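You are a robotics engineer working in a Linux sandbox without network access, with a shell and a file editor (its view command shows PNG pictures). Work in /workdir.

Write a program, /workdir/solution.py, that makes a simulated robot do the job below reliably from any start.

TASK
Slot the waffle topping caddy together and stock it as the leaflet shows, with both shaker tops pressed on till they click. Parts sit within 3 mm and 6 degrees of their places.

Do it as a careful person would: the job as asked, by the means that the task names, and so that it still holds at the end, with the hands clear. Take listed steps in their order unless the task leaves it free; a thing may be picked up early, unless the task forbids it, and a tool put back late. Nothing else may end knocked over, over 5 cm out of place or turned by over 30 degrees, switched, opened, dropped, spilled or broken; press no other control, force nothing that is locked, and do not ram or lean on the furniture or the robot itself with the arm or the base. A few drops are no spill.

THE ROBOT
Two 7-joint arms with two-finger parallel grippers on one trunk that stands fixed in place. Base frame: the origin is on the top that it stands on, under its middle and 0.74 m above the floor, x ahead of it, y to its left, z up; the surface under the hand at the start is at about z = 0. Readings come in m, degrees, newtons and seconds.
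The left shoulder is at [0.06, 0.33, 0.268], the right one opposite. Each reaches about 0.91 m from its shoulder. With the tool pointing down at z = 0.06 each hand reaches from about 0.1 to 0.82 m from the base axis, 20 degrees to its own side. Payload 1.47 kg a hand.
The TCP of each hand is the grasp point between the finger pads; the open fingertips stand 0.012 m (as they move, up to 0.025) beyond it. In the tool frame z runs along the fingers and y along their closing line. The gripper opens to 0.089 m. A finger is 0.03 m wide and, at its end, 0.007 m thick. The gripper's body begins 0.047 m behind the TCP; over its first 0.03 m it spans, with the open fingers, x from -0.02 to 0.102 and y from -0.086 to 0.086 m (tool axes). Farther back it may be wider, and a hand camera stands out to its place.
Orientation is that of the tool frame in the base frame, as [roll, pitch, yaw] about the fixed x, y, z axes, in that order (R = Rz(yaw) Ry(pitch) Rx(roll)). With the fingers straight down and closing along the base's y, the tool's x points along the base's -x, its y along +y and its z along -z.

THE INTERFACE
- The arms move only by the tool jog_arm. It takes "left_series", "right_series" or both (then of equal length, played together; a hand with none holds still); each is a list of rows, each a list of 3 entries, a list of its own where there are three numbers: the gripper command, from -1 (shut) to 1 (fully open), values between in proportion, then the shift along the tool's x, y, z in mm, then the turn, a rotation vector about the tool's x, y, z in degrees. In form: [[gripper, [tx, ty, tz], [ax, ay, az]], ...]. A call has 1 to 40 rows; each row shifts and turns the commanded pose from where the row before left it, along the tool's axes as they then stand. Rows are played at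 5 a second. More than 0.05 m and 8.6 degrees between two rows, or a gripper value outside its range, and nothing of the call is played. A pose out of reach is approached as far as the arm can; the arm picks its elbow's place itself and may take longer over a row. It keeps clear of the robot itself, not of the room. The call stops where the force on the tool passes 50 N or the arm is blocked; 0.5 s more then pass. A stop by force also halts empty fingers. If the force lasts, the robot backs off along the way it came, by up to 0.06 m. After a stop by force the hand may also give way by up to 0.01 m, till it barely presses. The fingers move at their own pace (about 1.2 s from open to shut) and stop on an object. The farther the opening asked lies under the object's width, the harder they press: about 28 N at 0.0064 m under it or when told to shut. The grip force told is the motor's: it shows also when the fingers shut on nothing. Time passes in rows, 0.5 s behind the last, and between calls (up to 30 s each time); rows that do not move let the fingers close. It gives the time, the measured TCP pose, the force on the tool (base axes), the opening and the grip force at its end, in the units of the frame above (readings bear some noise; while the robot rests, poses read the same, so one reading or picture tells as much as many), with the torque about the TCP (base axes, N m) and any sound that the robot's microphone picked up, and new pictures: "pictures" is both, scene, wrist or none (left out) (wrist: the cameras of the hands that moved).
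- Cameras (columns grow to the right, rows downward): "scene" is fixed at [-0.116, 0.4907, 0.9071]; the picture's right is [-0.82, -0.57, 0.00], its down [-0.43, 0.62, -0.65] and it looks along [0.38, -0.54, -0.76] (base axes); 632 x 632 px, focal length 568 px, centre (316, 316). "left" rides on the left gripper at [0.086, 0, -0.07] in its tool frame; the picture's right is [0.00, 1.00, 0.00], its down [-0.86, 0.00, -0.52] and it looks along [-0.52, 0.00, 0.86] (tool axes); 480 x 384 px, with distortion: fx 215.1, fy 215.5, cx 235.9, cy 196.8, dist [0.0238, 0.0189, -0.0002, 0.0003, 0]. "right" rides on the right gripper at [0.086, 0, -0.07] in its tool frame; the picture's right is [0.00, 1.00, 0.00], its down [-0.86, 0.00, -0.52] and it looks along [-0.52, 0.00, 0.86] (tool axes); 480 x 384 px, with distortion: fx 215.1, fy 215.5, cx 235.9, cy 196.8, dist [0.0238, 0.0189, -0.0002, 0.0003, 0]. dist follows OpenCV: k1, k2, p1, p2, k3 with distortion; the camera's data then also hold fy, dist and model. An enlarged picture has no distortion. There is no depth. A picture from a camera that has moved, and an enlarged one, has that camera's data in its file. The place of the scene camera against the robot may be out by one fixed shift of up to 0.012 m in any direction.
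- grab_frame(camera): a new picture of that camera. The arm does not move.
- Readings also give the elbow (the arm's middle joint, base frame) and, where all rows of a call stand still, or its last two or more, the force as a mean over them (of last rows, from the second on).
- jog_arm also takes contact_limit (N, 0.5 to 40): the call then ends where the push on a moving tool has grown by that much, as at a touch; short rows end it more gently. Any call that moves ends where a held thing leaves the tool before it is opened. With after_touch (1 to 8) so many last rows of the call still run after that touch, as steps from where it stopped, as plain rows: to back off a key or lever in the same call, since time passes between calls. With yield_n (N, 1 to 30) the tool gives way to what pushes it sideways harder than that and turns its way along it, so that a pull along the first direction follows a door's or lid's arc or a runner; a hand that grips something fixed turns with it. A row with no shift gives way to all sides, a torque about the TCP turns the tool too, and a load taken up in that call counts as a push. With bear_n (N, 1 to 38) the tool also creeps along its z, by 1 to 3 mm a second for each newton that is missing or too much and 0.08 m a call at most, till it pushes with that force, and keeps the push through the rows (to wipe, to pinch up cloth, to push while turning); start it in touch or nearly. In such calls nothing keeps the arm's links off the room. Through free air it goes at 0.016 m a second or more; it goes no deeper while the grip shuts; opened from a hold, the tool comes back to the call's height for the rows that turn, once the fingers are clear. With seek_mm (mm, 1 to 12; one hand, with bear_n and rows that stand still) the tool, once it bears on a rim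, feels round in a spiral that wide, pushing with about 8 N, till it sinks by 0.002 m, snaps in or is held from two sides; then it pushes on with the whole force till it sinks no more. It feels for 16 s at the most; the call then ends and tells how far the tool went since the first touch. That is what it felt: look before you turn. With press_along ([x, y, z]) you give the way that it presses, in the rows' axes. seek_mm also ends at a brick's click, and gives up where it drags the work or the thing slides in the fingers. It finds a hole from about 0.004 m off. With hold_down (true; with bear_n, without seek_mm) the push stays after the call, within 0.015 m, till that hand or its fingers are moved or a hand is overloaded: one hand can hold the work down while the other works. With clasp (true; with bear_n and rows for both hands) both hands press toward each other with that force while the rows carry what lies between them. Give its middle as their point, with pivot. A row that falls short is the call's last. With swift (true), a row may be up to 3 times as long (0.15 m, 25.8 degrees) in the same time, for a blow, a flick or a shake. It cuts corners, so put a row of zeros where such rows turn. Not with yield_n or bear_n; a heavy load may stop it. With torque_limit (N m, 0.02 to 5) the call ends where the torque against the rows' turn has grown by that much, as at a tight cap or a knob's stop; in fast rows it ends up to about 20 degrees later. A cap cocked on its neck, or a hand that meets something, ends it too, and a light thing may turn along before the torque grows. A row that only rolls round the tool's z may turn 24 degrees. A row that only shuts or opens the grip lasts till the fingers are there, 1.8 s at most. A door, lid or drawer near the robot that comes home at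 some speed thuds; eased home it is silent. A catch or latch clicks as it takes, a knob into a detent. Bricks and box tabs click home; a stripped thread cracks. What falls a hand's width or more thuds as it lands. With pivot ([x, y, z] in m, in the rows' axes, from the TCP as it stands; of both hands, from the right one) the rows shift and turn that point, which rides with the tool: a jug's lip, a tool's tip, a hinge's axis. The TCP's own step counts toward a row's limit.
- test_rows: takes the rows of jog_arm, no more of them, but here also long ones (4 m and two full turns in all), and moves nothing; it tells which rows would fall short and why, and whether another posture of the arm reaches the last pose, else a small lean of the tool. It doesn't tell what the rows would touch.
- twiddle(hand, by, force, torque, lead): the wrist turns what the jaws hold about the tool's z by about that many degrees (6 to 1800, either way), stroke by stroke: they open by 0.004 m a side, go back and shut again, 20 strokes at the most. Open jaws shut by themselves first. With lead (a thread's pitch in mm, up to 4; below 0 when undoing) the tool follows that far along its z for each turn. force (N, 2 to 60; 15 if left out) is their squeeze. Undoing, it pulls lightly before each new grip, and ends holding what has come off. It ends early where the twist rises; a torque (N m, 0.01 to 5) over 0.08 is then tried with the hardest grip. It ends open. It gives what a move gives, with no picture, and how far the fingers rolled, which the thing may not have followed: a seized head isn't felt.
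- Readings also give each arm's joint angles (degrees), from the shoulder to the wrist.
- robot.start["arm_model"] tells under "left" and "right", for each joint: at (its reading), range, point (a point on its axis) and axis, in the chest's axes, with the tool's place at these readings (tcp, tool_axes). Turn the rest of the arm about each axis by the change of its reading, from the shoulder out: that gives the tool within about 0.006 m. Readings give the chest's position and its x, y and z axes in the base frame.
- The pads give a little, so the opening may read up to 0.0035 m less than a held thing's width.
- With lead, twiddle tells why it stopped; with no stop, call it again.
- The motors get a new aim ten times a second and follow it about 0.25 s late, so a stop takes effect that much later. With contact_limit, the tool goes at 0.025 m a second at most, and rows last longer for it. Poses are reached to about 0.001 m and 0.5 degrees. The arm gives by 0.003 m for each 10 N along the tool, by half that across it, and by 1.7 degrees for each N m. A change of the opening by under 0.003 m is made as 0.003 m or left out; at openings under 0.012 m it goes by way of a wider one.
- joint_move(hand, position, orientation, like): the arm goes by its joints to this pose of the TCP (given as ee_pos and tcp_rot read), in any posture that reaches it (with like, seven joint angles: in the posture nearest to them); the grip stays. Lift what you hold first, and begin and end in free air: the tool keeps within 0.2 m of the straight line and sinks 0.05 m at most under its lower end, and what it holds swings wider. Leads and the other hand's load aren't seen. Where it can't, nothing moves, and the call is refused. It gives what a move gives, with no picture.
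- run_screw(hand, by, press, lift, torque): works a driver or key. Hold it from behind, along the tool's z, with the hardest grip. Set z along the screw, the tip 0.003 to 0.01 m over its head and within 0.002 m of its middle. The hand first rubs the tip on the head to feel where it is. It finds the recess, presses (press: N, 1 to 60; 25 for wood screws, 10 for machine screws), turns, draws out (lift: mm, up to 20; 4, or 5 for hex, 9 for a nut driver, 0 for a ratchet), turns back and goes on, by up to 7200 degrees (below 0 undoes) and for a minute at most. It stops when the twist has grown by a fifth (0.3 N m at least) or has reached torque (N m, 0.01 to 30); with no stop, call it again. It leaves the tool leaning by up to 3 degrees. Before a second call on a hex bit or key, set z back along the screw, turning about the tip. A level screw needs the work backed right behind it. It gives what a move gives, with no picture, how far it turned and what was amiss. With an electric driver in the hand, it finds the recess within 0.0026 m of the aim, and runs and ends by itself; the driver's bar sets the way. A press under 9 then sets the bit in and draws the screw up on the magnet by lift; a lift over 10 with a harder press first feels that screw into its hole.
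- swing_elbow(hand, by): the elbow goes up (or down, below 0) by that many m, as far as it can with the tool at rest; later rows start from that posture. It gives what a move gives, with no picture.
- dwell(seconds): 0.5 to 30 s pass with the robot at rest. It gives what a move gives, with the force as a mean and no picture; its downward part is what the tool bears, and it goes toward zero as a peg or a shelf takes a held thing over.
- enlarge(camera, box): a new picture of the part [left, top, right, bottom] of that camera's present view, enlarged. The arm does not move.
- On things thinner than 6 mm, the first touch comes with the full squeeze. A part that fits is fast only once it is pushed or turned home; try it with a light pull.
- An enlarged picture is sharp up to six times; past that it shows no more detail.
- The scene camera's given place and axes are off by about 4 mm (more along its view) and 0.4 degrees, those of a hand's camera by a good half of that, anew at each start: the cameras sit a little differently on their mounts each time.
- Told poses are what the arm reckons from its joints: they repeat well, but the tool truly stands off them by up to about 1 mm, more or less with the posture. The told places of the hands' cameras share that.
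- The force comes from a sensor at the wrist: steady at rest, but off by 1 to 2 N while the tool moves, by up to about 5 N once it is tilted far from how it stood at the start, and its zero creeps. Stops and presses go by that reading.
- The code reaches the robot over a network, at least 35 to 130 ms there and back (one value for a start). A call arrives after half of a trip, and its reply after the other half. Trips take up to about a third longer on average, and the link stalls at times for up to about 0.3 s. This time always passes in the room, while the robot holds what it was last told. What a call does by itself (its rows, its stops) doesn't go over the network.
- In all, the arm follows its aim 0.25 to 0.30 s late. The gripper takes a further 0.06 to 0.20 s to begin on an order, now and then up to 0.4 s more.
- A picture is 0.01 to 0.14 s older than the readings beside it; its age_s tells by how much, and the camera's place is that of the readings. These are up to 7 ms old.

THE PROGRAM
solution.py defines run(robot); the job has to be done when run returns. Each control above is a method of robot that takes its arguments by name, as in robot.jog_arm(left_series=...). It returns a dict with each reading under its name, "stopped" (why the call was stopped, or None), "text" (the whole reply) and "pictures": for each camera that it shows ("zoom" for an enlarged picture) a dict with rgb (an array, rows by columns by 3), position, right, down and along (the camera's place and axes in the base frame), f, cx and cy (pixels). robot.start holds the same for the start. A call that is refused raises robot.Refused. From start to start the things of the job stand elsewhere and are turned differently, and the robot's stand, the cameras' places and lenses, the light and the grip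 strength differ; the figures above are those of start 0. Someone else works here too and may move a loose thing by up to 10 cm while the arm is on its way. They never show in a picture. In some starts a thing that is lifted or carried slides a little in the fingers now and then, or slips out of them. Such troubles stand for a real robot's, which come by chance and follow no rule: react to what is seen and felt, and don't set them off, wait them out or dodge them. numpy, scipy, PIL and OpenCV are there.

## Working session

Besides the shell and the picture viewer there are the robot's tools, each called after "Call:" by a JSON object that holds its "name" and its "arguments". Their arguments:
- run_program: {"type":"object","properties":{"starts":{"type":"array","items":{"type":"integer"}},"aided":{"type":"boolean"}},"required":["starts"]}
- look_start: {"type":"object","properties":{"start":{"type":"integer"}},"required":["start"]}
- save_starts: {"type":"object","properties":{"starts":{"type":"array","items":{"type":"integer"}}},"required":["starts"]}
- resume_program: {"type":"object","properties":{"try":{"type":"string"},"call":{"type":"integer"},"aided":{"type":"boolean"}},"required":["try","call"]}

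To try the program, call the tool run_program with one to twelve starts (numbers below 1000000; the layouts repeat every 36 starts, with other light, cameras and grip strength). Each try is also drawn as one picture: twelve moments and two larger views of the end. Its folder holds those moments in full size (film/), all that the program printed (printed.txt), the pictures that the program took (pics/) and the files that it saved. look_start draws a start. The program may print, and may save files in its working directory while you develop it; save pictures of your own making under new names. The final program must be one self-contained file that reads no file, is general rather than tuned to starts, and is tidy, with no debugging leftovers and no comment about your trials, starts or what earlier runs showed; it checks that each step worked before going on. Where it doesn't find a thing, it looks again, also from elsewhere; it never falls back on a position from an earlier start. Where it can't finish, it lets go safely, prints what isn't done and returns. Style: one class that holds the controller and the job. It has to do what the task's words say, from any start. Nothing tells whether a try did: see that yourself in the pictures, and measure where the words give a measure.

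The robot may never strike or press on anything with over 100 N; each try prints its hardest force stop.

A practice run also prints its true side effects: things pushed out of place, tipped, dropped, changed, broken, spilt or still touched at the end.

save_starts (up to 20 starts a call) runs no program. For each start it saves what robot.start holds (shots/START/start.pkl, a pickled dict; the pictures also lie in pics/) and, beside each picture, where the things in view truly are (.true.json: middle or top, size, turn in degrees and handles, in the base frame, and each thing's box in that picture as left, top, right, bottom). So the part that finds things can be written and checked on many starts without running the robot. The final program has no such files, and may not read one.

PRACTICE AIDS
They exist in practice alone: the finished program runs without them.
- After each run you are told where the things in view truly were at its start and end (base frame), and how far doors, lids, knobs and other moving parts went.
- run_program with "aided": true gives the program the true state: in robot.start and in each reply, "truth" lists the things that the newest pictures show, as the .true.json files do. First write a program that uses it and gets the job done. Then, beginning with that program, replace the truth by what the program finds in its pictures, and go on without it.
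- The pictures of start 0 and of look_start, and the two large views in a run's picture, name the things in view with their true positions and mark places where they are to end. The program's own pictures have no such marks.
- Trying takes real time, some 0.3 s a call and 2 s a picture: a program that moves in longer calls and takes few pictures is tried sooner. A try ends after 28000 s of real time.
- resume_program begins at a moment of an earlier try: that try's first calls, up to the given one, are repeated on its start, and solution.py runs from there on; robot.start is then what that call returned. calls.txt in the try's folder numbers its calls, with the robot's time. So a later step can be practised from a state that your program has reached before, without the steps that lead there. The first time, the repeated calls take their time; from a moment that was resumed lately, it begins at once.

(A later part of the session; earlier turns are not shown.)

```bash
cd /workdir; cat src/00_head.py src/10_motion.py
```

```text
"""Slots the waffle topping caddy together and stocks it as its leaflet shows.

Lengths are in mm, angles in degrees and poses are 4x4 matrices in the robot's base frame.
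A thing's own frame lies in the middle of its foot, with x along its length and z up.
"""
from types import SimpleNamespace

import cv2
import numpy as np
from scipy.spatial.transform import Rotation

HANDS = ("left", "right")
MIRROR = {"left": -1, "right": 1}
FULL_GAP = 89.0
FLIGHT_HEIGHT = 400.0

# Room that a thing takes up, as upright prisms: x, y, half length, half width, rounding, height.
PRISMS = {
    "base": [(0, 62.5, 102.5, 4, 0, 48), (0, -62.5, 102.5, 4, 0, 48), (98.5, 0, 4, 66, 0, 48), (-98.5, 0, 4, 66, 0, 48)],
    "rest": [(0, 0, 80, 77, 0, 21)],
    "divider": [(0, 0, 62, 3, 0, 46)],
    "board": [(0, 0, 98, 4, 0, 58), (0, 0, 84, 4, 0, 72), (0, 0, 70, 4, 0, 86), (0, 0, 56, 4, 0, 134)],
    "sign": [(0, 0, 40, 8.5, 0, 44)],
    "bottle": [(0, 0, 0, 0, 24, 92), (0, 0, 0, 0, 16, 111), (0, 0, 0, 0, 6, 130)],
    "jar": [(0, 0, 0, 0, 24, 72), (0, 0, 0, 0, 22, 87)],
    "shaker": [(0, 0, 0, 0, 24, 74), (0, 0, 0, 0, 19, 86)],
    "top": [(0, 0, 0, 0, 23.3, 17)],
    "leaflet": [(0, 10 * i, 210, 96.5 - 10 * i, 0, min(28 * (i + 1), 265)) for i in range(10)],
    "post": [(-33, 0, 102, 30, 0, 80), (10, 0, 0, 0, 48, 80)],
}
# How a thing is held: its width, the opening on the way to it, the fingertips' height over its foot.
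GRIPS = {
    "divider": (6, 20, 30), "board": (8, 32, 113), "sign": (17, 41, 22),
    "bottle": (48, 68, 67), "jar": (48, 68, 53), "shaker": (48, 68, 56), "top": (46.6, 66, 3),
}
# How far over its seat the foot of a part is when it can first touch the caddy.
ENTRY = {"divider": 40, "board": 46, "sign": 14, "bottle": 46, "jar": 46, "shaker": 46, "top": 11}
ROUND = ("bottle", "jar", "shaker", "top")

# Hue, its tolerance and the least and most saturation of each colour, in log chroma.
COLOURS = {
    "brown": (-35, 17, 0.33, 9), "wood": (-58, 22, 0.17, 0.58), "green": (-145, 35, 0.18, 9), "blue": (101, 25, 0.25, 9),
    "pink": (20, 13, 0.3, 9), "red": (0, 10, 0.6, 9), "orange": (-55, 11, 0.6, 9),
}
# Outlines of the plates as half length and height, and of the round things as radius and height.
PLATES = {
    "base": (133.0, [(102.5, 0), (102.5, 48)]),
    "divider": (6.0, [(62, 0), (62, 46), (4.7, 46), (4.7, 23)]),
    "board": (8.0, [(98, 0), (98, 48), (56, 90), (56, 128), (50, 134)]),
    "sign": (17.0, [(40, 0), (40, 44)]),
}
PROFILES = {
    "shaker": [(24, 0), (24, 74), (18.8, 74), (18.8, 84), (17.8, 86)],
    "jar": [(24, 0), (24, 71), (22, 73), (22, 85), (20.7, 87)],
    "bottle": [(24, 0), (24, 86), (15.8, 98), (15.8, 111)],
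    "top": [(23.3, 0), (23.3, 13.5), (20.5, 17)],
}

# The caddy in the frame of its base, whose y points from the labelled front to the back.
FLOOR, RIM = 8.0, 48.0
GROOVE_X, CELL_X, CELL_Y = 32.5, 65.0, 31.3
# The stock in the order of the leaflet's rows, each with its kind and its cell.
STOCK = {
    "blueberry jar": ("jar", 0, 1), "strawberry bottle": ("bottle", -1, 1), "caramel bottle": ("bottle", 1, 1),
    "sprinkles jar": ("jar", 0, -1), "sugar shaker": ("shaker", -1, -1), "cinnamon shaker": ("shaker", 1, -1),
}


def frame(x=0.0, y=0.0, z=0.0, yaw=0.0):
    """The upright pose at a place."""
    pose = turn(0, 0, yaw)
    pose[:3, 3] = x, y, z
    return pose


def turn(*vector):
    """The pose that only turns, by a rotation vector."""
    pose = np.eye(4)
    pose[:3, :3] = Rotation.from_rotvec(vector, degrees=True).as_matrix()
    return pose


def pointing_down(lean):
    """The tool's attitude with its x ahead and its body leaning towards its camera."""
    return turn(180, 0, 0) @ turn(0, -lean, 0)


def shifted(pose, x=0.0, y=0.0, z=0.0):
    """The pose moved along the base's axes."""
    return frame(x, y, z) @ pose


def at_height(pose, z):
    return shifted(pose, z=z - pose[2, 3])


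def carried(pose, points):
    """Points of a frame, given in the frame that its pose is given in."""
    return np.asarray(points, float) @ pose[:3, :3].T + pose[:3, 3]


def rotation_vector(pose):
    return Rotation.from_matrix(pose[:3, :3]).as_rotvec(degrees=True)


def bearing(vector):
    return np.degrees(np.arctan2(vector[1], vector[0]))


def wrapped(angle, period=360):
    return (angle + period / 2) % period - period / 2


def box_points(x, y, z, spacing):
    """A lattice that fills a box, given by its ranges."""
    axes = [np.linspace(a, b, int(abs(b - a) / spacing) + 2) for a, b in (x, y, z)]
    return np.stack(np.meshgrid(*axes), -1).reshape(-1, 3)


def tip_reach(gap):
    """How far the fingertips stand beyond the TCP: they swing on links."""
    return 12 + np.sqrt(55 ** 2 - (gap / 2 - 9) ** 2) - 42


def ramp(value, zero, one):
    return np.clip((value - zero) / (one - zero), 0, 1)


def nudge(change):
    """The pose for a small shift and turn, given as six numbers."""
    return frame(*change[:3]) @ turn(*change[3:])


inverse = np.linalg.inv
norm = np.linalg.norm


class CaddyJob:
    """Controls both arms and does the job with them."""

    def __init__(self, robot):
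        self.robot = robot
        self.reading = robot.start
        chest = np.array(robot.start["chest position"])
        self.shoulder = {hand: 1000 * (chest + robot.start["arm_model"][hand]["point"][0]) for hand in HANDS}
        self.aim = {hand: self.tool(hand) for hand in HANDS}
        self.opening = {hand: FULL_GAP for hand in HANDS}
        self.load = {hand: None for hand in HANDS}
        self.mount = {hand: inverse(self.tool(hand)) @ self.camera_pose(robot.start["pictures"][hand]) for hand in HANDS}
        self.mount_error = {hand: np.eye(4) for hand in HANDS}
        self.cast = {hand: np.zeros(2) for hand in HANDS}
        self.things = {}
        self.add("post", "post", frame())

    def add(self, name, kind, pose, colour=None):
        self.things[name] = SimpleNamespace(name=name, kind=kind, pose=pose, colour=colour, placed=False)
        return self.things[name]

    # ------------------------------------------------------------------ moving

    def tool(self, hand):
        """The pose of the TCP as last read."""
        pose = frame(*1000 * np.array(self.reading[hand + "_ee_pos"]))
        pose[:3, :3] = Rotation.from_euler("xyz", self.reading[hand + "_tcp_rot"], degrees=True).as_matrix()
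        return pose

    def gap(self, hand):
        return 1000 * self.reading[hand + "_finger_gap"]

    def rows(self, hand, way, stride):
        """Rows that lead from the hand's aim through the poses of a way, none longer than stride."""
        grip = float(np.clip(2 * self.opening[hand] / FULL_GAP - 1, -1, 1))
        rows, pose = [], self.aim[hand]
        for goal in way:
            shift, spin = goal[:3, 3] - pose[:3, 3], rotation_vector(inverse(pose) @ goal)
            count = int(max(norm(shift) / stride, norm(spin) / (stride / 5))) + 1
            for _ in range(count):
                rows.append([grip, (shift / count @ pose[:3, :3]).tolist(), (spin / count).tolist()])
                pose = pose @ turn(*spin / count)
            pose = goal
        return rows

    def move(self, hand, way, stride=40.0, **options):
        """Moves through the poses of a way and tells whether the move ran to its end."""
        rows = self.rows(hand, way, stride)
        for first in range(0, len(rows), 40):
            self.reading = self.robot.jog_arm(**{hand + "_series": rows[first:first + 40]}, pictures="none", **options)
            if self.reading["stopped"]:
                break
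        # Rows add to the pose last commanded, which isn't told: it is reckoned, and drawn towards the readings.
        error = inverse(way[-1]) @ self.tool(hand)
        shift, spin = error[:3, 3], rotation_vector(error)
        if self.reading["stopped"] or norm(shift) > 2.5 or norm(spin) > 1.2:
            self.aim[hand] = self.tool(hand)
        else:
            self.aim[hand] = way[-1] @ frame(*shift / 3) @ turn(*spin / 3)
        return not self.reading["stopped"]

    def go(self, hand, way, stride=40.0):
        """Moves through free air and makes sure of the arrival."""
        for _ in range(3):
            if not self.move(hand, way, stride):
                raise RuntimeError(f"the {hand} arm was stopped ({self.reading['stopped']})")
            way = way[-1:]
            error = inverse(way[0]) @ self.tool(hand)
            if norm(error[:3, 3]) < 2 and norm(rotation_vector(error)) < 0.8:
                return
        if norm(error[:3, 3]) > 8:
            raise RuntimeError(f"the {hand} arm fell short")

    def settle(self, hand, pose, point, tolerance=0.3):
        """Brings a point of the tool frame exactly over its place, always from the same side as the joints stick."""
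        aim = pose
        for _ in range(5):
            self.go(hand, [shifted(aim, 2.5, 2.5, 6), shifted(aim, z=4), aim], 8)
            error = inverse(self.tool(hand)) @ pose
            miss = carried(pose, point) - carried(self.tool(hand), point)
            spin = rotation_vector(error)
            if norm(miss[:2]) < tolerance and abs(spin[2]) < tolerance:
                return
            aim = shifted(self.aim[hand], *miss) @ frame(*point) @ turn(*spin) @ frame(*-point)

    def lower(self, hand, depth, stride, limit):
        """Goes straight down until it touches with that force, and tells whether it met nothing."""
        return self.move(hand, [shifted(self.aim[hand], z=-depth)], stride, contact_limit=limit)

    def lift(self, hand, height, stride=10.0):
        self.go(hand, [shifted(self.aim[hand], z=height)], stride)

    def set_fingers(self, hand, opening):
        self.opening[hand] = opening
        self.move(hand, [self.aim[hand]])

    def reaches(self, hand, way):
        """Whether the arm can follow a way from where it stands."""
        try:
            reply = self.robot.test_rows(**{hand + "_series": self.rows(hand, way, 1000)})
        except self.robot.Refused:
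            return False
        return "every row is in reach" in reply["text"]

    def polar(self, hand, pose):
        """Bearing and distance of a tool pose from the shoulder, and the tool's yaw against that bearing."""
        offset = pose[:2, 3] - self.shoulder[hand][:2]
        return bearing(offset), norm(offset), wrapped(bearing(pose[:, 0]) - bearing(offset))

    def around_shoulder(self, hand, azimuth, radius, height, twist=0.0):
        x, y, _ = self.shoulder[hand]
        return frame(x, y, height, azimuth) @ frame(radius, 0, 0, twist)

    def arc(self, hand, start, end):
        """A way between two poses that swings round the shoulder and keeps the wrist within its range."""
        first, last = (np.r_[self.polar(hand, pose), pose[2, 3]] for pose in (start, end))
        tilts = [frame(yaw=-bearing(pose[:, 0])) @ pose for pose in (start, end)]
        change = rotation_vector(inverse(tilts[0]) @ tilts[1])
        count = int(np.max(np.abs(last - first) / (15, 150, 45, 300))) + 1
        way = []
        for part in np.arange(1, count) / count:
            azimuth, radius, twist, height = first + part * (last - first)
            tilt = turn(*rotation_vector(tilts[0])) @ turn(*part * change)
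            way.append(self.around_shoulder(hand, azimuth, radius, height, twist) @ tilt)
        return way + [end]

    def fly(self, hand, pose):
        """Takes an empty hand to a pose high over the table, with the elbow up over the line to it."""
        if self.aim[hand][2, 3] < FLIGHT_HEIGHT - 60:
            self.move(hand, [at_height(self.aim[hand], FLIGHT_HEIGHT - 40)])
        azimuth, _, twist = self.polar(hand, pose)
        like = [MIRROR[hand] * azimuth, -20, 0, 115, 0, 75, -MIRROR[hand] * np.clip(twist, -170, 170)]
        angles = Rotation.from_matrix(pose[:3, :3]).as_euler("xyz", degrees=True)
        try:
            self.reading = self.robot.joint_move(hand=hand, position=(pose[:3, 3] / 1000).tolist(),
                                                 orientation=angles.tolist(), like=[float(a) for a in like])
        except self.robot.Refused:
            way = self.arc(hand, self.aim[hand], pose)
            return self.reaches(hand, way) and self.move(hand, way)
        self.aim[hand] = self.tool(hand)
        return not self.reading["stopped"]

    def park(self, hand):
        """Swings an arm out to its own side, away from the work."""
        pose = self.around_shoulder(hand, -80 * MIRROR[hand], 330, 400) @ pointing_down(0)
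        if norm(pose[:3, 3] - self.tool(hand)[:3, 3]) > 20:
            self.fly(hand, pose)
```

```bash
cd /workdir; cat src/20_plan.py src/30_see.py
```

```text
    # ---------------------------------------------------------------- planning

    @staticmethod
    def hand_points(gap):
        """Points that fill the gripper and its camera, in the tool frame."""
        tip, inner, knuckle = tip_reach(gap), gap / 2, 53 + 0.39 * gap
        side = [box_points((-15, 15), (inner, inner + 7), (tip - 38, tip), 9),
                box_points((-8.5, 8.5), (inner + 7, inner + 13), (tip - 38, tip - 9), 9),
                box_points((-7, 7), (50, knuckle), (-52, -41), 9)]
        side += [np.linspace((x, inner + 13, tip - 38), (x, knuckle, -41), 7) for x in (-8, 8)]
        side = np.vstack(side)
        rim = np.radians(np.arange(0, 360, 20))
        wrist = [np.c_[45 * np.cos(rim), 45 * np.sin(rim), np.full(len(rim), z)] for z in range(-80, -260, -25)]
        return np.vstack([side, side * (1, -1, 1), box_points((-20, 28), (-50, 50), (-77, -46), 16),
                          box_points((28, 102), (-25, 25), (-95, -50), 16), *wrist])

    @staticmethod
    def foot_points(kind):
        """Points over the underside of a thing, in its own frame."""
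        _, _, length, width, rounding, _ = PRISMS[kind][0]
        return box_points((-length - rounding, length + rounding), (-width - rounding, width + rounding), (0, 0), 14)

    def prisms(self, without=()):
        """The prisms of the things that stand about: x, y, cos, sin, half length, half width, rounding, top."""
        table = []
        for thing in self.things.values():
            if thing.name not in without:
                yaw = np.radians(bearing(thing.pose[:, 0]))
                for x, y, length, width, rounding, height in PRISMS[thing.kind]:
                    x, y, top = carried(thing.pose, (x, y, height))
                    table.append((x, y, np.cos(yaw), np.sin(yaw), length, width, rounding, top))
        return np.array(table)

    @staticmethod
    def separation(points, prisms):
        """For each point and prism, how far the point lies beside the prism and how far above it."""
        x, y, cos, sin, length, width, rounding, top = prisms.T
        dx, dy = points[:, :1] - x, points[:, 1:2] - y
        along, across = np.abs(cos * dx + sin * dy) - length, np.abs(cos * dy - sin * dx) - width
        beside = np.hypot(np.maximum(along, 0), np.maximum(across, 0)) + np.minimum(np.maximum(along, across), 0)
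        return beside - rounding, points[:, 2:] - top

    def clearance(self, points, prisms):
        beside, above = self.separation(points, prisms)
        return np.min(np.maximum(beside, above))

    def route(self, hand, start, end, points, prisms):
        """A way from one pose to another that rises as far as points of the tool frame need to pass over all prisms."""
        flat = [at_height(start, 0)] + self.arc(hand, at_height(start, 0), at_height(end, 0))
        swept = [carried(pose, points) for pose in flat]
        safe = 0.0
        for a, b in zip(swept, swept[1:]):
            for part in np.linspace(0, 1, int(norm(b - a, axis=1).max() / 20) + 2):
                beside, above = self.separation(a + part * (b - a), prisms)
                safe = max(safe, 15 - np.min(above[beside < 20], initial=15))
        first, last = (at_height(pose, max(safe, pose[2, 3])) for pose in (start, end))
        return [first] + self.arc(hand, first, last) + [end]

    def strain(self, hand, pose):
        """A cost for how near a tool pose lies to the limits of the arm."""
        wrist = carried(pose, (0, 0, -247)) - self.shoulder[hand]
        stretch = np.hypot(norm(wrist[:2]) - 76, wrist[2])
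        _, radius, twist = self.polar(hand, pose)
        camera = norm(carried(pose, (102, 0, -70))[:2] - self.shoulder[hand][:2])
        if not 95 < stretch < 655 or camera < 85:
            return np.inf
        excess = [(170 - stretch) / 20, (stretch - 560) / 30, (abs(twist) - 125) / 25, (170 - camera) / 40]
        return np.sum(np.maximum(excess, 0) ** 2) + abs(twist) / 400 + radius / 1000

    @staticmethod
    def grasp(kind, lean):
        """The tool's pose in the frame of the thing that it holds."""
        width, _, tips = GRIPS[kind]
        corner = 15 * abs(np.sin(np.radians(lean)))
        return frame(z=tips + corner * (0.8 if kind in ROUND else 0.0)) @ pointing_down(lean) @ frame(z=-tip_reach(width))

    def options(self, thing, goals, hands=HANDS, beside=()):
        """Ways to take a thing and to set it at one of its goals, the best first."""
        width, opening, _ = GRIPS[thing.kind]
        prisms = self.prisms(without=(thing.name, *beside))
        open_hand, shut_hand = self.hand_points(opening), self.hand_points(width + 6)
        spins = range(0, 360, 15) if thing.kind in ROUND else (0, 180)

        def crowding(points):
            room = min(self.clearance(points, prisms), points[:, 2].min() + 1)
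            return 40 / room if room > 1 else np.inf

        found = []
        for lean in (0, 10, 20, 30, -10, -20):
            grasp = self.grasp(thing.kind, lean)
            tight = [crowding(carried(goal @ grasp, shut_hand)) for goal in goals]
            for spin in spins:
                pick = thing.pose @ frame(yaw=spin) @ grasp
                cost = crowding(carried(pick, open_hand)) + abs(lean) / 6
                for hand in hands:
                    for goal, crowded in zip(goals, tight):
                        total = cost + crowded / 4 + self.strain(hand, pick) + self.strain(hand, goal @ grasp)
                        if np.isfinite(total):
                            found.append(SimpleNamespace(cost=total, hand=hand, spin=spin, grasp=grasp, goal=goal))
        return sorted(found, key=lambda option: option.cost)

    # ------------------------------------------------------------------ seeing

    @staticmethod
    def camera_pose(picture):
        pose = frame(*1000 * np.array(picture["position"]))
        pose[:3, :3] = Rotation.from_matrix(np.array([picture[axis] for axis in ("right", "down", "along")]).T).as_matrix()
        return pose

    def look(self, hand, points=None):
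        """An undistorted picture from a hand's camera, enlarged as far as keeps the given points in it."""
        lens = self.robot.start["pictures"][hand]
        size = np.array(lens["rgb"].shape[1::-1])
        low, high = np.zeros(2), size
        if points is not None:
            seen = carried(inverse(self.tool(hand) @ self.mount[hand]), points)
            pixels = np.clip(lens["f"] * seen[:, :2] / np.maximum(seen[:, 2:], 1) + (lens["cx"], lens["cy"]), 0, size)
            half = size / 2 * np.clip(np.max(np.ptp(pixels, axis=0) / size), 1 / 6, 1)
            middle = np.clip((pixels.min(0) + pixels.max(0)) / 2, half, size - half)
            low, high = middle - half, middle + half
        picture = self.robot.enlarge(camera=hand, box=[int(round(v)) for v in (*low, *high)])["pictures"]["zoom"]
        return self.view(hand, picture)

    def view(self, hand, picture):
        told = self.camera_pose(picture)
        return SimpleNamespace(hand=hand, rgb=np.asarray(picture["rgb"], np.float32), told=told, tool=told @ inverse(self.mount[hand]),
                               gap=self.gap(hand), f=picture["f"], centre=np.array([picture["cx"], picture["cy"]]) - 0.5)

    def camera(self, view):
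        return view.told @ self.mount_error[view.hand]

    @staticmethod
    def pixels(view, seen):
        """Where points of the camera's frame lie in a view."""
        return view.f * seen[..., :2] / np.maximum(seen[..., 2:], 1) + view.centre

    @staticmethod
    def sample(image, pixels):
        pixels = pixels.astype(np.float32)
        return cv2.remap(image, pixels[..., 0], pixels[..., 1], cv2.INTER_LINEAR, borderMode=cv2.BORDER_REPLICATE)

    def chroma(self, hand, rgb):
        logs = np.log(rgb + 4)
        return logs[..., ::2] - logs[..., 1:2] - self.cast[hand].astype(np.float32)

    def likeness(self, hand, rgb, colour):
        """How well pixels match one of the colours, from 0 to 1."""
        hue, tolerance, least, most = COLOURS[colour]
        chroma = self.chroma(hand, rgb)
        saturation = norm(chroma, axis=-1)
        off = np.abs(wrapped(np.degrees(np.arctan2(chroma[..., 1], chroma[..., 0])) - hue))
        return ramp(off, 1.3 * tolerance, 0.8 * tolerance) * ramp(saturation, 0.7 * least, 1.1 * least) * ramp(saturation, 1.1 * most, 0.9 * most)

    @staticmethod
    def edges(kind):
        """Points along the edges of a thing, each with its direction and the normals of the two faces that meet there."""
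        if kind in PLATES:
            thickness, half = PLATES[kind]
            outline = [(-x, z) for x, z in half] + half[::-1]
            rings = np.array([[(x, y, z) for x, z in outline] for y in (-thickness / 2, thickness / 2)], float)
        else:
            angles = np.radians(np.arange(0, 360, 8))
            rings = np.array([np.c_[r * np.cos(angles), r * np.sin(angles), 0 * angles + z] for r, z in PROFILES[kind]])
        following = np.roll(rings, -1, axis=1)
        cap = np.broadcast_to(rings[-1].mean(0) - rings[0].mean(0), rings[:1].shape)
        faces = np.concatenate([-cap, np.cross(following - rings, np.roll(rings, -1, axis=0) - rings)[:-1], cap])
        faces /= norm(faces, axis=-1, keepdims=True)
        sides = faces[1:-1]
        lines = np.concatenate([np.stack([following, rings, faces[:-1], faces[1:]], 2).reshape(-1, 4, 3),
                                np.stack([rings[:-1], rings[1:], np.roll(sides, 1, axis=1), sides], 2).reshape(-1, 4, 3)])
        found = []
        for start, end, one, other in lines:
            length = norm(end - start)
            count = max(int(length / (1.2 if length < 20 and kind in PLATES else 3)), 1)
            found += [(start + (end - start) * (i + 0.5) / count, (end - start) / length, one, other) for i in range(count)]
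        return np.array(found)

    def hidden(self, view, points, thing):
        """Which points the fingers or other things hide in a view."""
        eye = self.camera(view)[:3, 3]
        rays = points[:, None] + np.linspace(0.1, 1, 30)[:, None] ** 2 * (eye - points)[:, None]
        x, y, z = carried(inverse(view.tool), rays).transpose(2, 0, 1)
        outward = np.abs(y) - view.gap / 2
        finger = (np.abs(x) < 18) & (outward > -1.5) & (z < tip_reach(view.gap) + 3 - 36 * (outward > 15) - 0.6 * np.maximum(outward - 15, 0))
        body = (x < 40) & (z < -42)
        beside, above = self.separation(rays.reshape(-1, 3), self.prisms((thing.name, *(t.name for t in self.load.values() if t))))
        return (finger | body | (np.maximum(beside, above) < -0.5).any(1).reshape(x.shape)).any(1)

    def measure(self, view, thing, edges, pose, reach):
        """Finds the edges of the picture that lie within reach of a thing's edges, square to them."""
        camera = self.camera(view)
        points, along, one, other = edges.transpose(1, 0, 2)
        sight = carried(inverse(pose), camera[:3, 3]) - points
        front = np.stack([np.sum(sight * one, 1), np.sum(sight * other, 1)]) > 0
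        convex = np.sum(np.cross(one, other) * along, 1) > 0
        outline = (front[0] != front[1]) & convex
        crease = front.all(0) & convex & (np.sum(one * other, 1) < 0.9) & (thing.kind != "base")
        to_camera = inverse(camera) @ pose
        at = self.pixels(view, carried(to_camera, points))
        keep = (outline | crease) & np.all((at > 4) & (at < np.array(view.rgb.shape[1::-1]) - 5), 1)
        keep[keep] = ~self.hidden(view, carried(pose, points[keep]), thing)
        if keep.sum() < 8:
            return None
        points, at, outline = points[keep], at[keep], outline[keep]
        tangent = self.pixels(view, carried(to_camera, points + along[keep])) - at
        length = norm(tangent, axis=1, keepdims=True)
        tangent /= length + 1e-9
        normal = tangent[:, ::-1] * (1, -1)
        bulge = self.pixels(view, carried(to_camera, points + (one + other)[keep])) - at
        normal *= np.sign(np.sum(normal * bulge, 1, keepdims=True))
        scale = view.f / np.median(carried(to_camera, points)[:, 2])
        steps = np.arange(-int(reach * scale) - 6, int(reach * scale) + 7)
        smooth = cv2.GaussianBlur(view.rgb, (0, 0), 0.7)
        line = at[:, None] + steps[:, None] * normal[:, None]
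        profile = np.mean([self.sample(smooth, line + side * tangent[:, None]) for side in (-2, -1, 0, 1, 2)], 0)
        slope = norm(np.roll(profile, -1, 1) - np.roll(profile, 1, 1), axis=2)
        before, after = np.roll(slope, 1, 1), np.roll(slope, -1, 1)
        strength = slope ** 2 / (slope ** 2 + 120) * (slope >= before) * (slope > after)
        strength[:, :3] = strength[:, -3:] = 0
        if thing.colour:
            like = self.likeness(view.hand, profile, thing.colour)
            inside, outside = np.roll(like, 2, 1), np.roll(like, -3, 1)
            gate = np.where(outline[:, None], inside * (1 - outside), 0.5 * inside * outside)
            strength *= np.maximum(gate, 0.3 * (thing.kind in ROUND))
        offset = steps + np.clip((after - before) / (2 * (2 * slope - before - after) + 1e-6), -0.5, 0.5)
        return SimpleNamespace(view=view, points=points, at=at, normal=normal, scale=scale, steps=steps, offset=offset,
                               strength=strength, weight=ramp(length[:, 0] / scale, 0, 0.6))

    def match(self, views, thing, placing, spread, search=True, lowest=0.0):
        """Fits a thing's edges to views.

        placing(values) gives the thing's pose and the error of the camera's mount; spread tells how far each
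        value may be from zero. Returns the values and the share of the edges that was found.
        """
        edges = self.edges(thing.kind)
        edges = edges[edges[:, 0, 2] >= lowest]
        spread, values, quality = np.array(spread, float), np.zeros(len(spread)), 0.0

        def moved(m, trial):
            pose, error = placing(trial)
            return np.sum((self.pixels(m.view, carried(inverse(m.view.told @ error) @ pose, m.points)) - m.at) * m.normal, 1)

        for window in ((None, 1.5, 0.7, 0.4) if search else (3.0, 1.5, 0.7, 0.4)):
            reach = 2 * spread.max() if window is None else 3 * window
            measured = [m for m in (self.measure(view, thing, edges, placing(values)[0], reach) for view in views) if m]
            if not measured:
                return values, 0.0
            rates = [np.stack([moved(m, values + step) - moved(m, values) for step in np.eye(len(values)) / 10], 1) * 10 for m in measured]
            if window is None:
                values = self.best_on_grid(measured, rates, spread)
                continue
            change = np.zeros(len(values))
            for _ in range(5):
                normal, pull, found = np.diag(3 / spread ** 2), -3 * (values / spread ** 2), []
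                for m, rate in zip(measured, rates):
                    sigma = max(window * m.scale, 0.9)
                    miss = m.offset - (moved(m, values) + rate @ change)[:, None]
                    support = m.strength * np.exp(-(miss / sigma) ** 2 / 2)
                    best = np.arange(len(miss)), support.argmax(1)
                    weight = m.weight * support[best] / sigma ** 2
                    normal += rate.T @ (rate * weight[:, None])
                    pull += rate.T @ (weight * (miss[best] + rate @ change))
                    found.append(np.c_[support[best] * m.weight, m.weight])
                change = np.linalg.solve(normal, pull)
            values = values + change
            quality = np.divide(*np.vstack(found).sum(0))
        return values, quality

    @staticmethod
    def best_on_grid(measured, rates, spread):
        """The values within their spread at which the most edges are met."""
        travel = np.sqrt(np.mean(np.vstack([rate / m.scale for m, rate in zip(measured, rates)]) ** 2, 0))
        axes = [np.linspace(-s, s, 2 * min(int(s * t / 0.7) + 1, 10) + 1) for s, t in zip(spread, travel)]
        grid = np.stack(np.meshgrid(*axes), -1).reshape(-1, len(spread))
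        score = np.zeros(len(grid))
        for m, rate in zip(measured, rates):
            width = 2 * int(0.7 * m.scale) + 1
            near = cv2.GaussianBlur(cv2.dilate(m.strength, np.ones((1, width))), (2 * width + 1, 1), 0) * m.weight[:, None]
            index = np.clip(np.rint(grid @ rate.T).astype(int) - m.steps[0], 0, len(m.steps) - 1)
            score += near[np.arange(len(near)), index].sum(1)
        return grid[np.argmax(score * (1 - 0.03 * np.sum((grid / spread) ** 2, 1)))]

    def refine(self, views, thing, spread, lowest=0.0):
        """A thing's pose from views, and how well it fits; spread gives the play along and about its axes."""
        free = np.flatnonzero(spread)

        def placing(values):
            return thing.pose @ nudge(values @ np.eye(6)[free]), self.mount_error[views[0].hand]

        values, quality = self.match(views, thing, placing, np.array(spread)[free], lowest=lowest)
        return placing(values)[0], quality
```

```bash
cd /workdir; cat src/50_job.py; for f in build x_rec x_aid x3 off cal lay data; do echo "#### $f"; cat dev/$f.py; done
```

```text
    # ---------------------------------------------------------------- handling

    def hover_height(self, thing):
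        """How far over its grip the hand stands to look at a thing."""
        return PRISMS[thing.kind][-1][-1] - GRIPS[thing.kind][2] + 25

    def crowded_by_board(self, thing):
        """The way from the handle board to a divider that stands so close that the knuckles don't fit between."""
        board = self.things["board"]
        if thing.kind == "divider" and not board.placed:
            offset = carried(inverse(thing.pose), board.pose[:3, 3])
            if abs(offset[1]) < 75 and abs(offset[0]) < 100:
                return -np.sign(offset[1]) * thing.pose[:3, 1]
        return None

    def ways(self, thing, option, start):
        """The way of the empty hand to over a thing, and the way of the thing from its grip to over its goal."""
        width, opening, _ = GRIPS[thing.kind]
        pick = thing.pose @ frame(yaw=option.spin) @ option.grasp
        hover = shifted(pick, z=self.hover_height(thing) + (70 if self.crowded_by_board(thing) is not None else 0))
        there = self.route(option.hand, start, hover, self.hand_points(opening), self.prisms())
        points = np.vstack([self.hand_points(width), carried(inverse(option.grasp), self.foot_points(thing.kind))])
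        over = shifted(option.goal, z=ENTRY[thing.kind] + 15) @ option.grasp
        return there, pick, self.route(option.hand, shifted(pick, z=20), over, points, self.prisms((thing.name,)))

    def choose(self, thing, goals):
        """Brings the arm that can best take a thing to a goal over the thing, and returns how it will do so."""
        beside = ("board",) if self.crowded_by_board(thing) is not None else ()
        options = self.options(thing, goals, beside=beside)
        for hand in dict.fromkeys(option.hand for option in options):
            self.park(HANDS[1 - HANDS.index(hand)])
            flown = None
            for option in [option for option in options if option.hand == hand][:14]:
                azimuth, radius, twist = self.polar(hand, thing.pose @ frame(yaw=option.spin) @ option.grasp)
                if flown is None or abs(twist - flown) > 100:
                    above = self.around_shoulder(hand, azimuth, np.clip(radius, 280, 480), 360, np.clip(twist, -150, 150))
                    self.fly(hand, above @ pointing_down(0))
                    flown = twist
                there, pick, onward = self.ways(thing, option, self.aim[hand])
                if self.reaches(hand, there + [pick] + onward + [option.goal @ option.grasp]):
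                    self.opening[hand] = GRIPS[thing.kind][1]
                    self.go(hand, there)
                    return option
        return None

    def grip_beside_board(self, hand, pick, foot, away):
        """Takes a divider next to the handle board: tilted away, so that a knuckle passes the handle's bar."""
        def tilted(angle, about):
            return frame(*about) @ turn(*np.cross((0, 0, 1), away) * angle) @ frame(*-about) @ pick

        tips = carried(pick, (0, 0, tip_reach(6)))
        self.opening[hand] = 15
        steep = tilted(12, tips + (0, 0, 8))
        self.go(hand, [shifted(steep, *away * 12 + (0, 0, 80)), shifted(steep, *away * 12 + (0, 0, 22))], 15)
        self.settle(hand, shifted(steep, z=21), np.array([0, 0, tip_reach(6)]), 0.8)
        if not self.move(hand, [shifted(steep, z=5), tilted(4, foot)], 4, contact_limit=5):
            return False
        self.set_fingers(hand, 0)
        self.go(hand, [self.aim[hand] @ frame(z=-20)], 5)
        self.go(hand, [shifted(self.aim[hand], *away * 14 + (0, 0, 12)), shifted(pick, *away * 24 + (0, 0, 45))], 8)
        return True

    def take(self, thing, goals):
        """Picks a thing up so that it can be set at one of its goals, and returns how it is held."""
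        for _ in range(5):
            option = self.choose(thing, goals)
            if option is None:
                raise RuntimeError(f"no arm can bring the {thing.name} to its place")
            hand, planned = option.hand, thing.pose
            self.locate(thing, hand)
            if norm(thing.pose[:2, 3] - planned[:2, 3]) > 6:
                continue
            pick = thing.pose @ frame(yaw=option.spin) @ option.grasp
            away = self.crowded_by_board(thing)
            if away is not None:
                gripped = self.grip_beside_board(hand, pick, thing.pose[:3, 3], away)
            else:
                self.settle(hand, shifted(pick, z=self.hover_height(thing) - 18), np.zeros(3), 0.8)
                gripped = self.lower(hand, self.aim[hand][2, 3] - pick[2, 3], 5, 5)
                if gripped:
                    self.set_fingers(hand, 0)
                    self.note("shut", hand, thing)
                    self.lift(hand, 20)
            if gripped and abs(self.gap(hand) - GRIPS[thing.kind][0] + 1) < 3:
                self.load[hand] = thing
                return option
            self.note("missed", hand, thing)
            self.set_fingers(hand, GRIPS[thing.kind][1])
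            self.lift(hand, self.hover_height(thing))
        raise RuntimeError(f"the {thing.name} can't be picked up")

    def insert(self, hand, thing, goal, grasp):
        """Lowers a held part into its seat, feeling for the way in with light taps."""
        entry, foot = ENTRY[thing.kind], inverse(grasp)[:3, 3]
        taps = [(0, 0), (0, 0), (0, 0.7), (0, -0.7), (0.8, 0), (-0.8, 0), (0.8, 0.8), (-0.8, -0.8), (0.8, -0.8), (-0.8, 0.8)]
        for x, y in taps + [(1.8 * x, 1.8 * y) for x, y in taps[2:]]:
            self.settle(hand, shifted(goal @ frame(x, y), z=entry + 3) @ grasp, foot)
            free = self.lower(hand, 10 if thing.kind == "board" else 7.5, 1, 3)
            self.note(f"tap {x} {y} {free}", hand, thing, goal, grasp)
            if free:
                break
        else:
            raise RuntimeError(f"the {thing.name} doesn't go in")
        height = lambda: (self.tool(hand) @ inverse(grasp))[2, 3] - goal[2, 3]
        if thing.kind != "top":
            self.lower(hand, height() - 3, 3, 8)
            self.note("near", hand, thing, goal, grasp)
        self.lower(hand, height() + 3, 1, 5)
        self.note("seat", hand, thing, goal, grasp)

    def release(self, hand, thing):
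        width = GRIPS[thing.kind][0]
        self.set_fingers(hand, width + (6 if thing.kind in ROUND else 9))
        self.load[hand] = None
        self.lift(hand, self.hover_height(thing), 8)

    def press(self, hand, top):
        """Presses a shaker top on with the shut fingertips."""
        self.set_fingers(hand, 0)
        on = top.pose @ frame(z=17) @ pointing_down(0) @ frame(z=-tip_reach(0))
        self.go(hand, [shifted(on, z=10)])
        self.lower(hand, 14, 1.5, 4)
        self.note("touch", hand, top)
        for force in (37,):
            self.move(hand, [self.aim[hand]] * 8, bear_n=force)
            self.note(f"bear {force}", hand, top)
        self.aim[hand] = self.tool(hand)
        self.lift(hand, 40)

    # --------------------------------------------------------------------- job

    def seats(self, name):
        """The poses in which a part is in its place, in the frame of the base."""
        kind = self.things[name].kind
        if kind == "divider":
            return [frame(GROOVE_X * (-1 if name == "divider 1" else 1), 0, FLOOR, yaw) for yaw in (90, -90)]
        if kind in ("board", "sign"):
            return [frame(0, 0, FLOOR + (120 if kind == "sign" else 0), yaw) for yaw in (0, 180)]
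        _, column, row = STOCK[{"top 1": "sugar shaker", "top 2": "cinnamon shaker"}.get(name, name)]
        return [frame(column * CELL_X, row * CELL_Y, FLOOR + (75 if kind == "top" else 0), 90 * row)]

    def fit(self, name):
        thing, base = self.things[name], self.things["base"]
        option = self.take(thing, [base.pose @ seat for seat in self.seats(name)])
        hand, seat = option.hand, inverse(base.pose) @ option.goal
        self.note("lifted", hand, thing, look=True)
        points = np.vstack([self.hand_points(self.gap(hand)), carried(inverse(option.grasp), self.foot_points(thing.kind))])
        over = shifted(option.goal, z=ENTRY[thing.kind] + 15) @ option.grasp
        self.go(hand, self.route(hand, self.aim[hand], over, points, self.prisms((name,))))
        self.note("over", hand, thing, look=True)
        self.locate(base, hand)
        self.insert(hand, thing, base.pose @ seat, option.grasp)
        thing.pose, thing.placed = base.pose @ seat, True
        self.release(hand, thing)
        if thing.kind == "top":
            self.press(hand, thing)
        self.note("done", hand, thing, look=True)

    def work(self):
        self.survey()
        for name in ["divider 1", "divider 2", "board", *STOCK, "top 1", "top 2", "sign"]:
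            self.fit(name)
        for hand in HANDS:
            self.park(hand)
#### build
"""usage: build.py [extra dev files...]  -> solution.py"""
import sys, glob
src = ''.join(open(f).read() for f in sorted(glob.glob('/workdir/src/*.py')))
for f in sys.argv[1:]:
    src += '\n\n' + open('/workdir/dev/' + f).read()
compile(src, 'solution.py', 'exec')
open('/workdir/solution.py', 'w').write(src)
print(src.count('\n'), 'lines')
#### x_rec
import time as _time, pickle as _pickle
_LOG=[]
def LOG(*a):
    _LOG.append(' '.join(str(x) for x in a))
    with open('log.txt','a') as f: f.write(_LOG[-1]+'\n')
def _strip(r):
    r=dict(r)
    if r.get('pictures'): r['pictures']={k:{a:b for a,b in p.items() if a!='rgb'} for k,p in r['pictures'].items()}
    return r
class Rec:
    def __init__(s,robot): s.robot=robot; s.start=robot.start; s.Refused=robot.Refused; s.calls=[]; s.t=_time.time()
    def __getattr__(s,name):
        f=getattr(s.robot,name)
        def call(**k):
            t=_time.time()
            try: r=f(**k)
            except s.Refused as e:
                s.calls.append((name,k,str(e),_time.time()-t,len(_LOG))); LOG('REFUSED',name,str(e)[:150]); raise
            s.calls.append((name,k,_strip(r),_time.time()-t,len(_LOG))); return r
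        return call
    def save(s):
        _pickle.dump((_strip(s.start),s.calls),open('rec.pkl','wb'))
        T={}
        for c in s.calls: T[c[0]]=T.get(c[0],0)+c[3]
        LOG('WALL',round(_time.time()-s.t),{k:(sum(c[0]==k for c in s.calls),round(v)) for k,v in T.items()})
#### x_aid
NAMES={'cross divider':'divider','handle board':'board','toppings sign':'sign','shaker top':'top','caddy base':'base','divider rest':'rest','leaflet':'leaflet',
 'sugar shaker':'shaker','cinnamon shaker':'shaker','strawberry sauce bottle':'bottle','caramel sauce bottle':'bottle','sprinkles jar':'jar','blueberry jar':'jar'}
def tpose(t): return frame(t['centre'][0]*1000,t['centre'][1]*1000,t['foot_top_z'][0]*1000,t['yaw'])
class Aid(CaddyJob):
    def truth(self,hand,show=()):
        T=self.robot.grab_frame(camera=hand)['truth']
        for t in T:
            if any(s in t['name'] for s in show): print('   T',t['name'],t['centre'],t['yaw'],t['tilt'],t['foot_top_z'])
        return T
    def learn(self,T):
        for t in T:
            k=NAMES.get(t['name'])
            if not k: continue
            p=tpose(t)
            if any(o.kind==k and norm(o.pose[:2,3]-p[:2,3])<20 for o in self.things.values()): continue
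            n=t['name'].replace(' sauce','') if k in('bottle','jar','shaker') else k
            if k in('divider','top','leaflet'): n=k+' '+str(1+sum(o.kind==k for o in self.things.values()))
            self.add(n,k,p)
    def say(self,tag,hand):
        r=self.reading; e=self.tool(hand)
        print(tag,round(r['time_s'],1),np.round(e[:3,3],1),r[hand+'_tcp_rot'],'F',r[hand+'_contact_force'],'M',r[hand+'_moment'],'gap',round(self.gap(hand),1),r[hand+'_grip_force'],r['stopped'])
#### x3
class A2(Aid):
    def note(self,tag,hand,thing,goal=None,grasp=None,look=False):
        r=self.reading; s=f"{r['time_s']:6.1f} {thing.name} {hand[0]} {tag} gap {self.gap(hand):.1f} z {self.tool(hand)[2,3]:.1f}"
        if goal is not None:
            e=inverse(goal)@self.tool(hand)@inverse(grasp); s+=f" e {np.round(e[:3,3],1).tolist()} {np.round(rotation_vector(e),1).tolist()}"
        s+=f" F{r[hand+'_contact_force']}"
        if look:
            c=[t for t in self.truth(hand) if NAMES.get(t['name'])==thing.kind]
            if c:
                t=min(c,key=lambda t:norm(np.array(t['centre'])*1000-self.tool(hand)[:3,3]))
                s+=f" T {np.round(carried(inverse(self.tool(hand)),np.array(t['centre'])*1000),1).tolist()} tilt {t['tilt']} {t['foot_top_z']}"
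        extra=[l for l in r['text'].split('\n') if not l.startswith(('left','right','time_s','chest','stopped in row'))]
        LOG(s,r['stopped'] and r['stopped'][:70] or '',extra or '')
    def survey(self):
        self.learn(self.robot.start['truth'])
        for h,vs in(('left',[(20,360,-14),(-15,450,-20),(-45,360,-14),(-75,300,-5)]),('right',[(-140,330,-8),(-90,360,-14),(-50,450,-20),(-15,450,-20),(0,330,-8),(30,450,-20),(50,360,-14),(78,300,-5)])):
            self.park(HANDS[1-HANDS.index(h)])
            for a,r,l in vs:
                self.fly(h,self.around_shoulder(h,a,r,420)@pointing_down(l)); self.learn(self.truth(h))
        d1,d2,b=(self.things[n] for n in('divider 1','divider 2','board'))
        if norm(d1.pose[:2,3]-b.pose[:2,3])<norm(d2.pose[:2,3]-b.pose[:2,3]): d1.pose,d2.pose=d2.pose,d1.pose
        for t in self.things.values():
            if t.kind in ROUND: t.pose=frame(*t.pose[:3,3])
    def zoom(self,hand,thing):
        x,y,l,w,r,_=PRISMS[thing.kind][0] if thing.kind!='base' else (0,0,103,66,0,0)
        P=carried(inverse(self.tool(hand))@thing.pose,box_points((-l-r-8,l+r+8),(-w-r-8,w+r+8),(0,PRISMS[thing.kind][-1][-1]),999))-(86,0,-70)
        z=P@(-.52,0,.86); u=236+215*P[:,1]/z; v=197+215*(P@(-.86,0,-.52))/z
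        s=min(max(np.ptp(u)/480,np.ptp(v)/384,1/6),1); cu=np.clip((u.max()+u.min())/2,240*s,480-240*s); cv=np.clip((v.max()+v.min())/2,192*s,384-192*s)
        self.robot.enlarge(camera=hand,box=[int(cu-240*s),int(cv-192*s),int(cu+240*s),int(cv+192*s)])
    def truth(self,hand,show=()): return self.robot.enlarge(camera=hand,box=[0,0,480,384])['truth']
    def locate(self,thing,hand):
        self.zoom(hand,thing)
        c=[t for t in self.truth(hand) if NAMES.get(t['name'])==thing.kind and (thing.name not in STOCK or t['name'][:4]==thing.name[:4])]
        if not c: LOG('not seen',thing.name); return
        p=min(map(tpose,c),key=lambda p:norm(p[:2,3]-thing.pose[:2,3]))
        if thing.kind in ROUND: p=frame(*p[:3,3])
        if norm(p[:2,3]-thing.pose[:2,3])>2: LOG('MOVED',thing.name,np.round(p[:3,3]-thing.pose[:3,3]))
        thing.pose=p

def run(robot):
    robot=Rec(robot); j=A2(robot)
    try: j.work()
    except Exception as e:
        import traceback; LOG(traceback.format_exc()[-600:]); print('FAIL',e)
    robot.save()
#### off
"""offline helpers"""
import sys,os,glob,pickle,subprocess,numpy as np,cv2,types
from PIL import Image
np.set_printoptions(precision=2,suppress=True,linewidth=200)
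src=''.join(open(f).read() for f in sorted(glob.glob('/workdir/src/*.py')))
exec(compile(src,'/workdir/tmp/built.py','exec'),globals()); open('/workdir/tmp/built.py','w').write(src)
exec(open('/workdir/dev/x_aid.py').read(),globals())
COL={'base':'brown','divider':'wood','board':'wood','sign':'green','cinnamon':'brown','strawberry':'red','caramel':'orange','sprinkles':'pink','blueberry':'blue'}
def loadrun(d):
    st,C=pickle.load(open(d+'/rec.pkl','rb'))
    F=sorted(glob.glob(d+'/pics/*.png'),key=lambda f:int(f.split('/')[-1].split('_')[0]))
    for h in st['pictures']: st['pictures'][h]['rgb']=np.array(Image.open(f'{d}/pics/000_{h}.png').convert('RGB'))
    F=[f for f in F if not f.split('/')[-1].startswith('000')]; k=0
    for c in C:
        if isinstance(c[2],dict) and c[2].get('pictures'):
            for p in c[2]['pictures'].values():
                if k<len(F): p['file']=F[k]
                k+=1
    return st,C
def rgb(p):
    p=dict(p); p['rgb']=np.array(Image.open(p['file']).convert('RGB')); return p
def job(st,cls=None):
    return (cls or Aid)(types.SimpleNamespace(start=st))
def draw(j,v,thing,pose,tag='',lowest=0):
    im=v.rgb.astype(np.uint8).copy(); e=j.edges(thing.kind); m=j.measure(v,thing,e[e[:,0,2]>=lowest],pose,1.5)
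    if m:
        sup=(m.strength*np.exp(-(m.offset/max(.4*m.scale,.9))**2/2)).max(1)
        for p,s in zip(m.at,sup): cv2.circle(im,(int(round(p[0])),int(round(p[1]))),1,(0,255,0) if s>.4 else (255,255,0) if s>.15 else (255,0,255),-1)
    cv2.putText(im,tag,(4,14),0,.5,(255,255,0),1); return im
def sheet(ims,cols,out='/workdir/tmp/a.png',scale=1):
    ims=list(ims)
    while len(ims)%cols: ims.append(ims[0]*0)
    im=np.vstack([np.hstack(ims[i:i+cols]) for i in range(0,len(ims),cols)])
    if scale!=1: im=cv2.resize(im,None,fx=scale,fy=scale,interpolation=cv2.INTER_AREA)
    Image.fromarray(im).save(out)
#### cal
exec(open('/workdir/dev/off.py').read())
import time
st=pickle.load(open('shots/0/start.pkl','rb')); log=pickle.load(open('runs/010_start0/log.pkl','rb'))
if isinstance(log,tuple): log=log[0]
j=job(st); base=j.add('base','base',frame(289,14,0,-93),'brown'); ims=[]
for h in HANDS:
    V=[]
    for tag,hh,r,p in log:
        if hh==h and tag=='basez': j.reading=r; V.append(j.view(h,p)); print(h,np.round(j.tool(h)[:3,3]),r[h+'_tcp_rot'],p['f'])
    for v in V:
        t=time.time(); pose,q=j.refine([v],base,(8,8,0,0,0,3)); print('  raw',pose[:2,3],round(bearing(pose[:,0]),2),round(q,2),round(time.time()-t,2))
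    for L,W in((205,133),(205,132),(206,133),(206,134),(204,132)):
        PLATES['base']=(W,[(L/2,0),(L/2,48)]); j.mount_error[h]=np.eye(4); base.pose=frame(289,14,0,-93)
        for it in range(2):
            e0=j.mount_error[h]
            pl=lambda x:(base.pose@frame(x[0],x[1],0,x[2]),e0@nudge(x[3:]))
            x,q=j.match(V,base,pl,(5,5,2,3,3,3,.4,.4,.4),search=False); base.pose,j.mount_error[h]=pl(x)
        print(L,W,base.pose[:2,3],round(bearing(base.pose[:,0]),2),j.mount_error[h][:3,3],rotation_vector(j.mount_error[h]),round(q,3))
        R=np.array([np.r_[p[:2,3],bearing(p[:,0]),q] for p,q in(j.refine([v],base,(8,8,0,0,0,3)) for v in V)]); print('     sd',R.std(0),R[:,3])
    ims+=[draw(j,v,base,base.pose) for v in V[:4]]
sheet(ims,4)
#### lay
import pickle, numpy as np, cv2, json, glob
from PIL import Image
def truth(s):
    T={}
    for f in glob.glob(f'shots/{s}/pics/*.true.json'):
        for t in json.load(open(f))['things']:
            T[(t['name'],tuple(t['centre']))]=t
    return list(T.values())
if __name__=='__main__':
  ims=[]
  col={'sugar':(255,255,255),'cinna':(160,80,30),'straw':(255,0,0),'caram':(255,160,0),'sprin':(255,120,200),'blueb':(50,50,255),'shake':(180,180,180),'toppi':(0,200,0)}
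  for s in range(36):
    d=pickle.load(open(f'shots/{s}/start.pkl','rb'))
    im=np.full((230,390,3),40,np.uint8)
    P=lambda x,y:(int(195-y*220),int(195-x*220))
    T=truth(s)
    for t in T:
        c=t['centre'];a=np.radians(t['yaw']);sx,sy=t['size'][:2]
        k=col.get(t['name'][:5],(220,200,120))
        if abs(sx-sy)<.002 and sx<.06: cv2.circle(im,P(*c[:2]),5,k,-1)
        else:
            R=np.array([[np.cos(a),-np.sin(a)],[np.sin(a),np.cos(a)]])
            cv2.polylines(im,[np.array([P(*(R@[i*sx/2,j*sy/2]+c[:2])) for i,j in[(1,1),(1,-1),(-1,-1),(-1,1)]])],True,k,1)
    for y in(.33,-.33): cv2.circle(im,P(.06,y),14,(255,255,255),1)
    cv2.circle(im,P(0,0),10,(100,100,255),1)
    for h in('left','right'): cv2.drawMarker(im,P(*d[h+'_ee_pos'][:2]),(0,255,255),cv2.MARKER_CROSS,8)
    cv2.putText(im,f'{s} n={len(T)}',(5,20),0,.6,(255,255,0),1)
    im[0]=255;im[:,0]=255
    ims.append(im)
    g=lambda n:[ (t['centre'],t['yaw']) for t in T if t['name']==n]
    print(s,'base',g('caddy base'),'rest',g('divider rest'),'leaf',g('leaflet'),'sign',g('toppings sign'),d['left_ee_pos'][2],d['right_ee_pos'][2])
  Image.fromarray(np.vstack([np.hstack(ims[i*4:i*4+4]) for i in range(9)])).save('tmp/lay.png')
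#### data
import sys; sys.path.insert(0,'/workdir/dev')
import pickle, glob, numpy as np, os, json
from lay import truth as truth0
def surveys():
    for d in sorted(glob.glob('/workdir/runs/00[89]_start*')):
        s=int(d.split('start')[1]); log,am=pickle.load(open(d+'/log.pkl','rb'))
        log=[l for l in log if l[0]!='scene']
        yield s,log,am,alltruth(s,log)
def alltruth(s,log=()):
    T=[]
    for t in truth0(s%36)+[t for l in log for t in (l[3] or [])]:
        if not any(u['name']==t['name'] and np.linalg.norm(np.subtract(u['centre'],t['centre']))<.01 for u in T): T.append(t)
    return T
```

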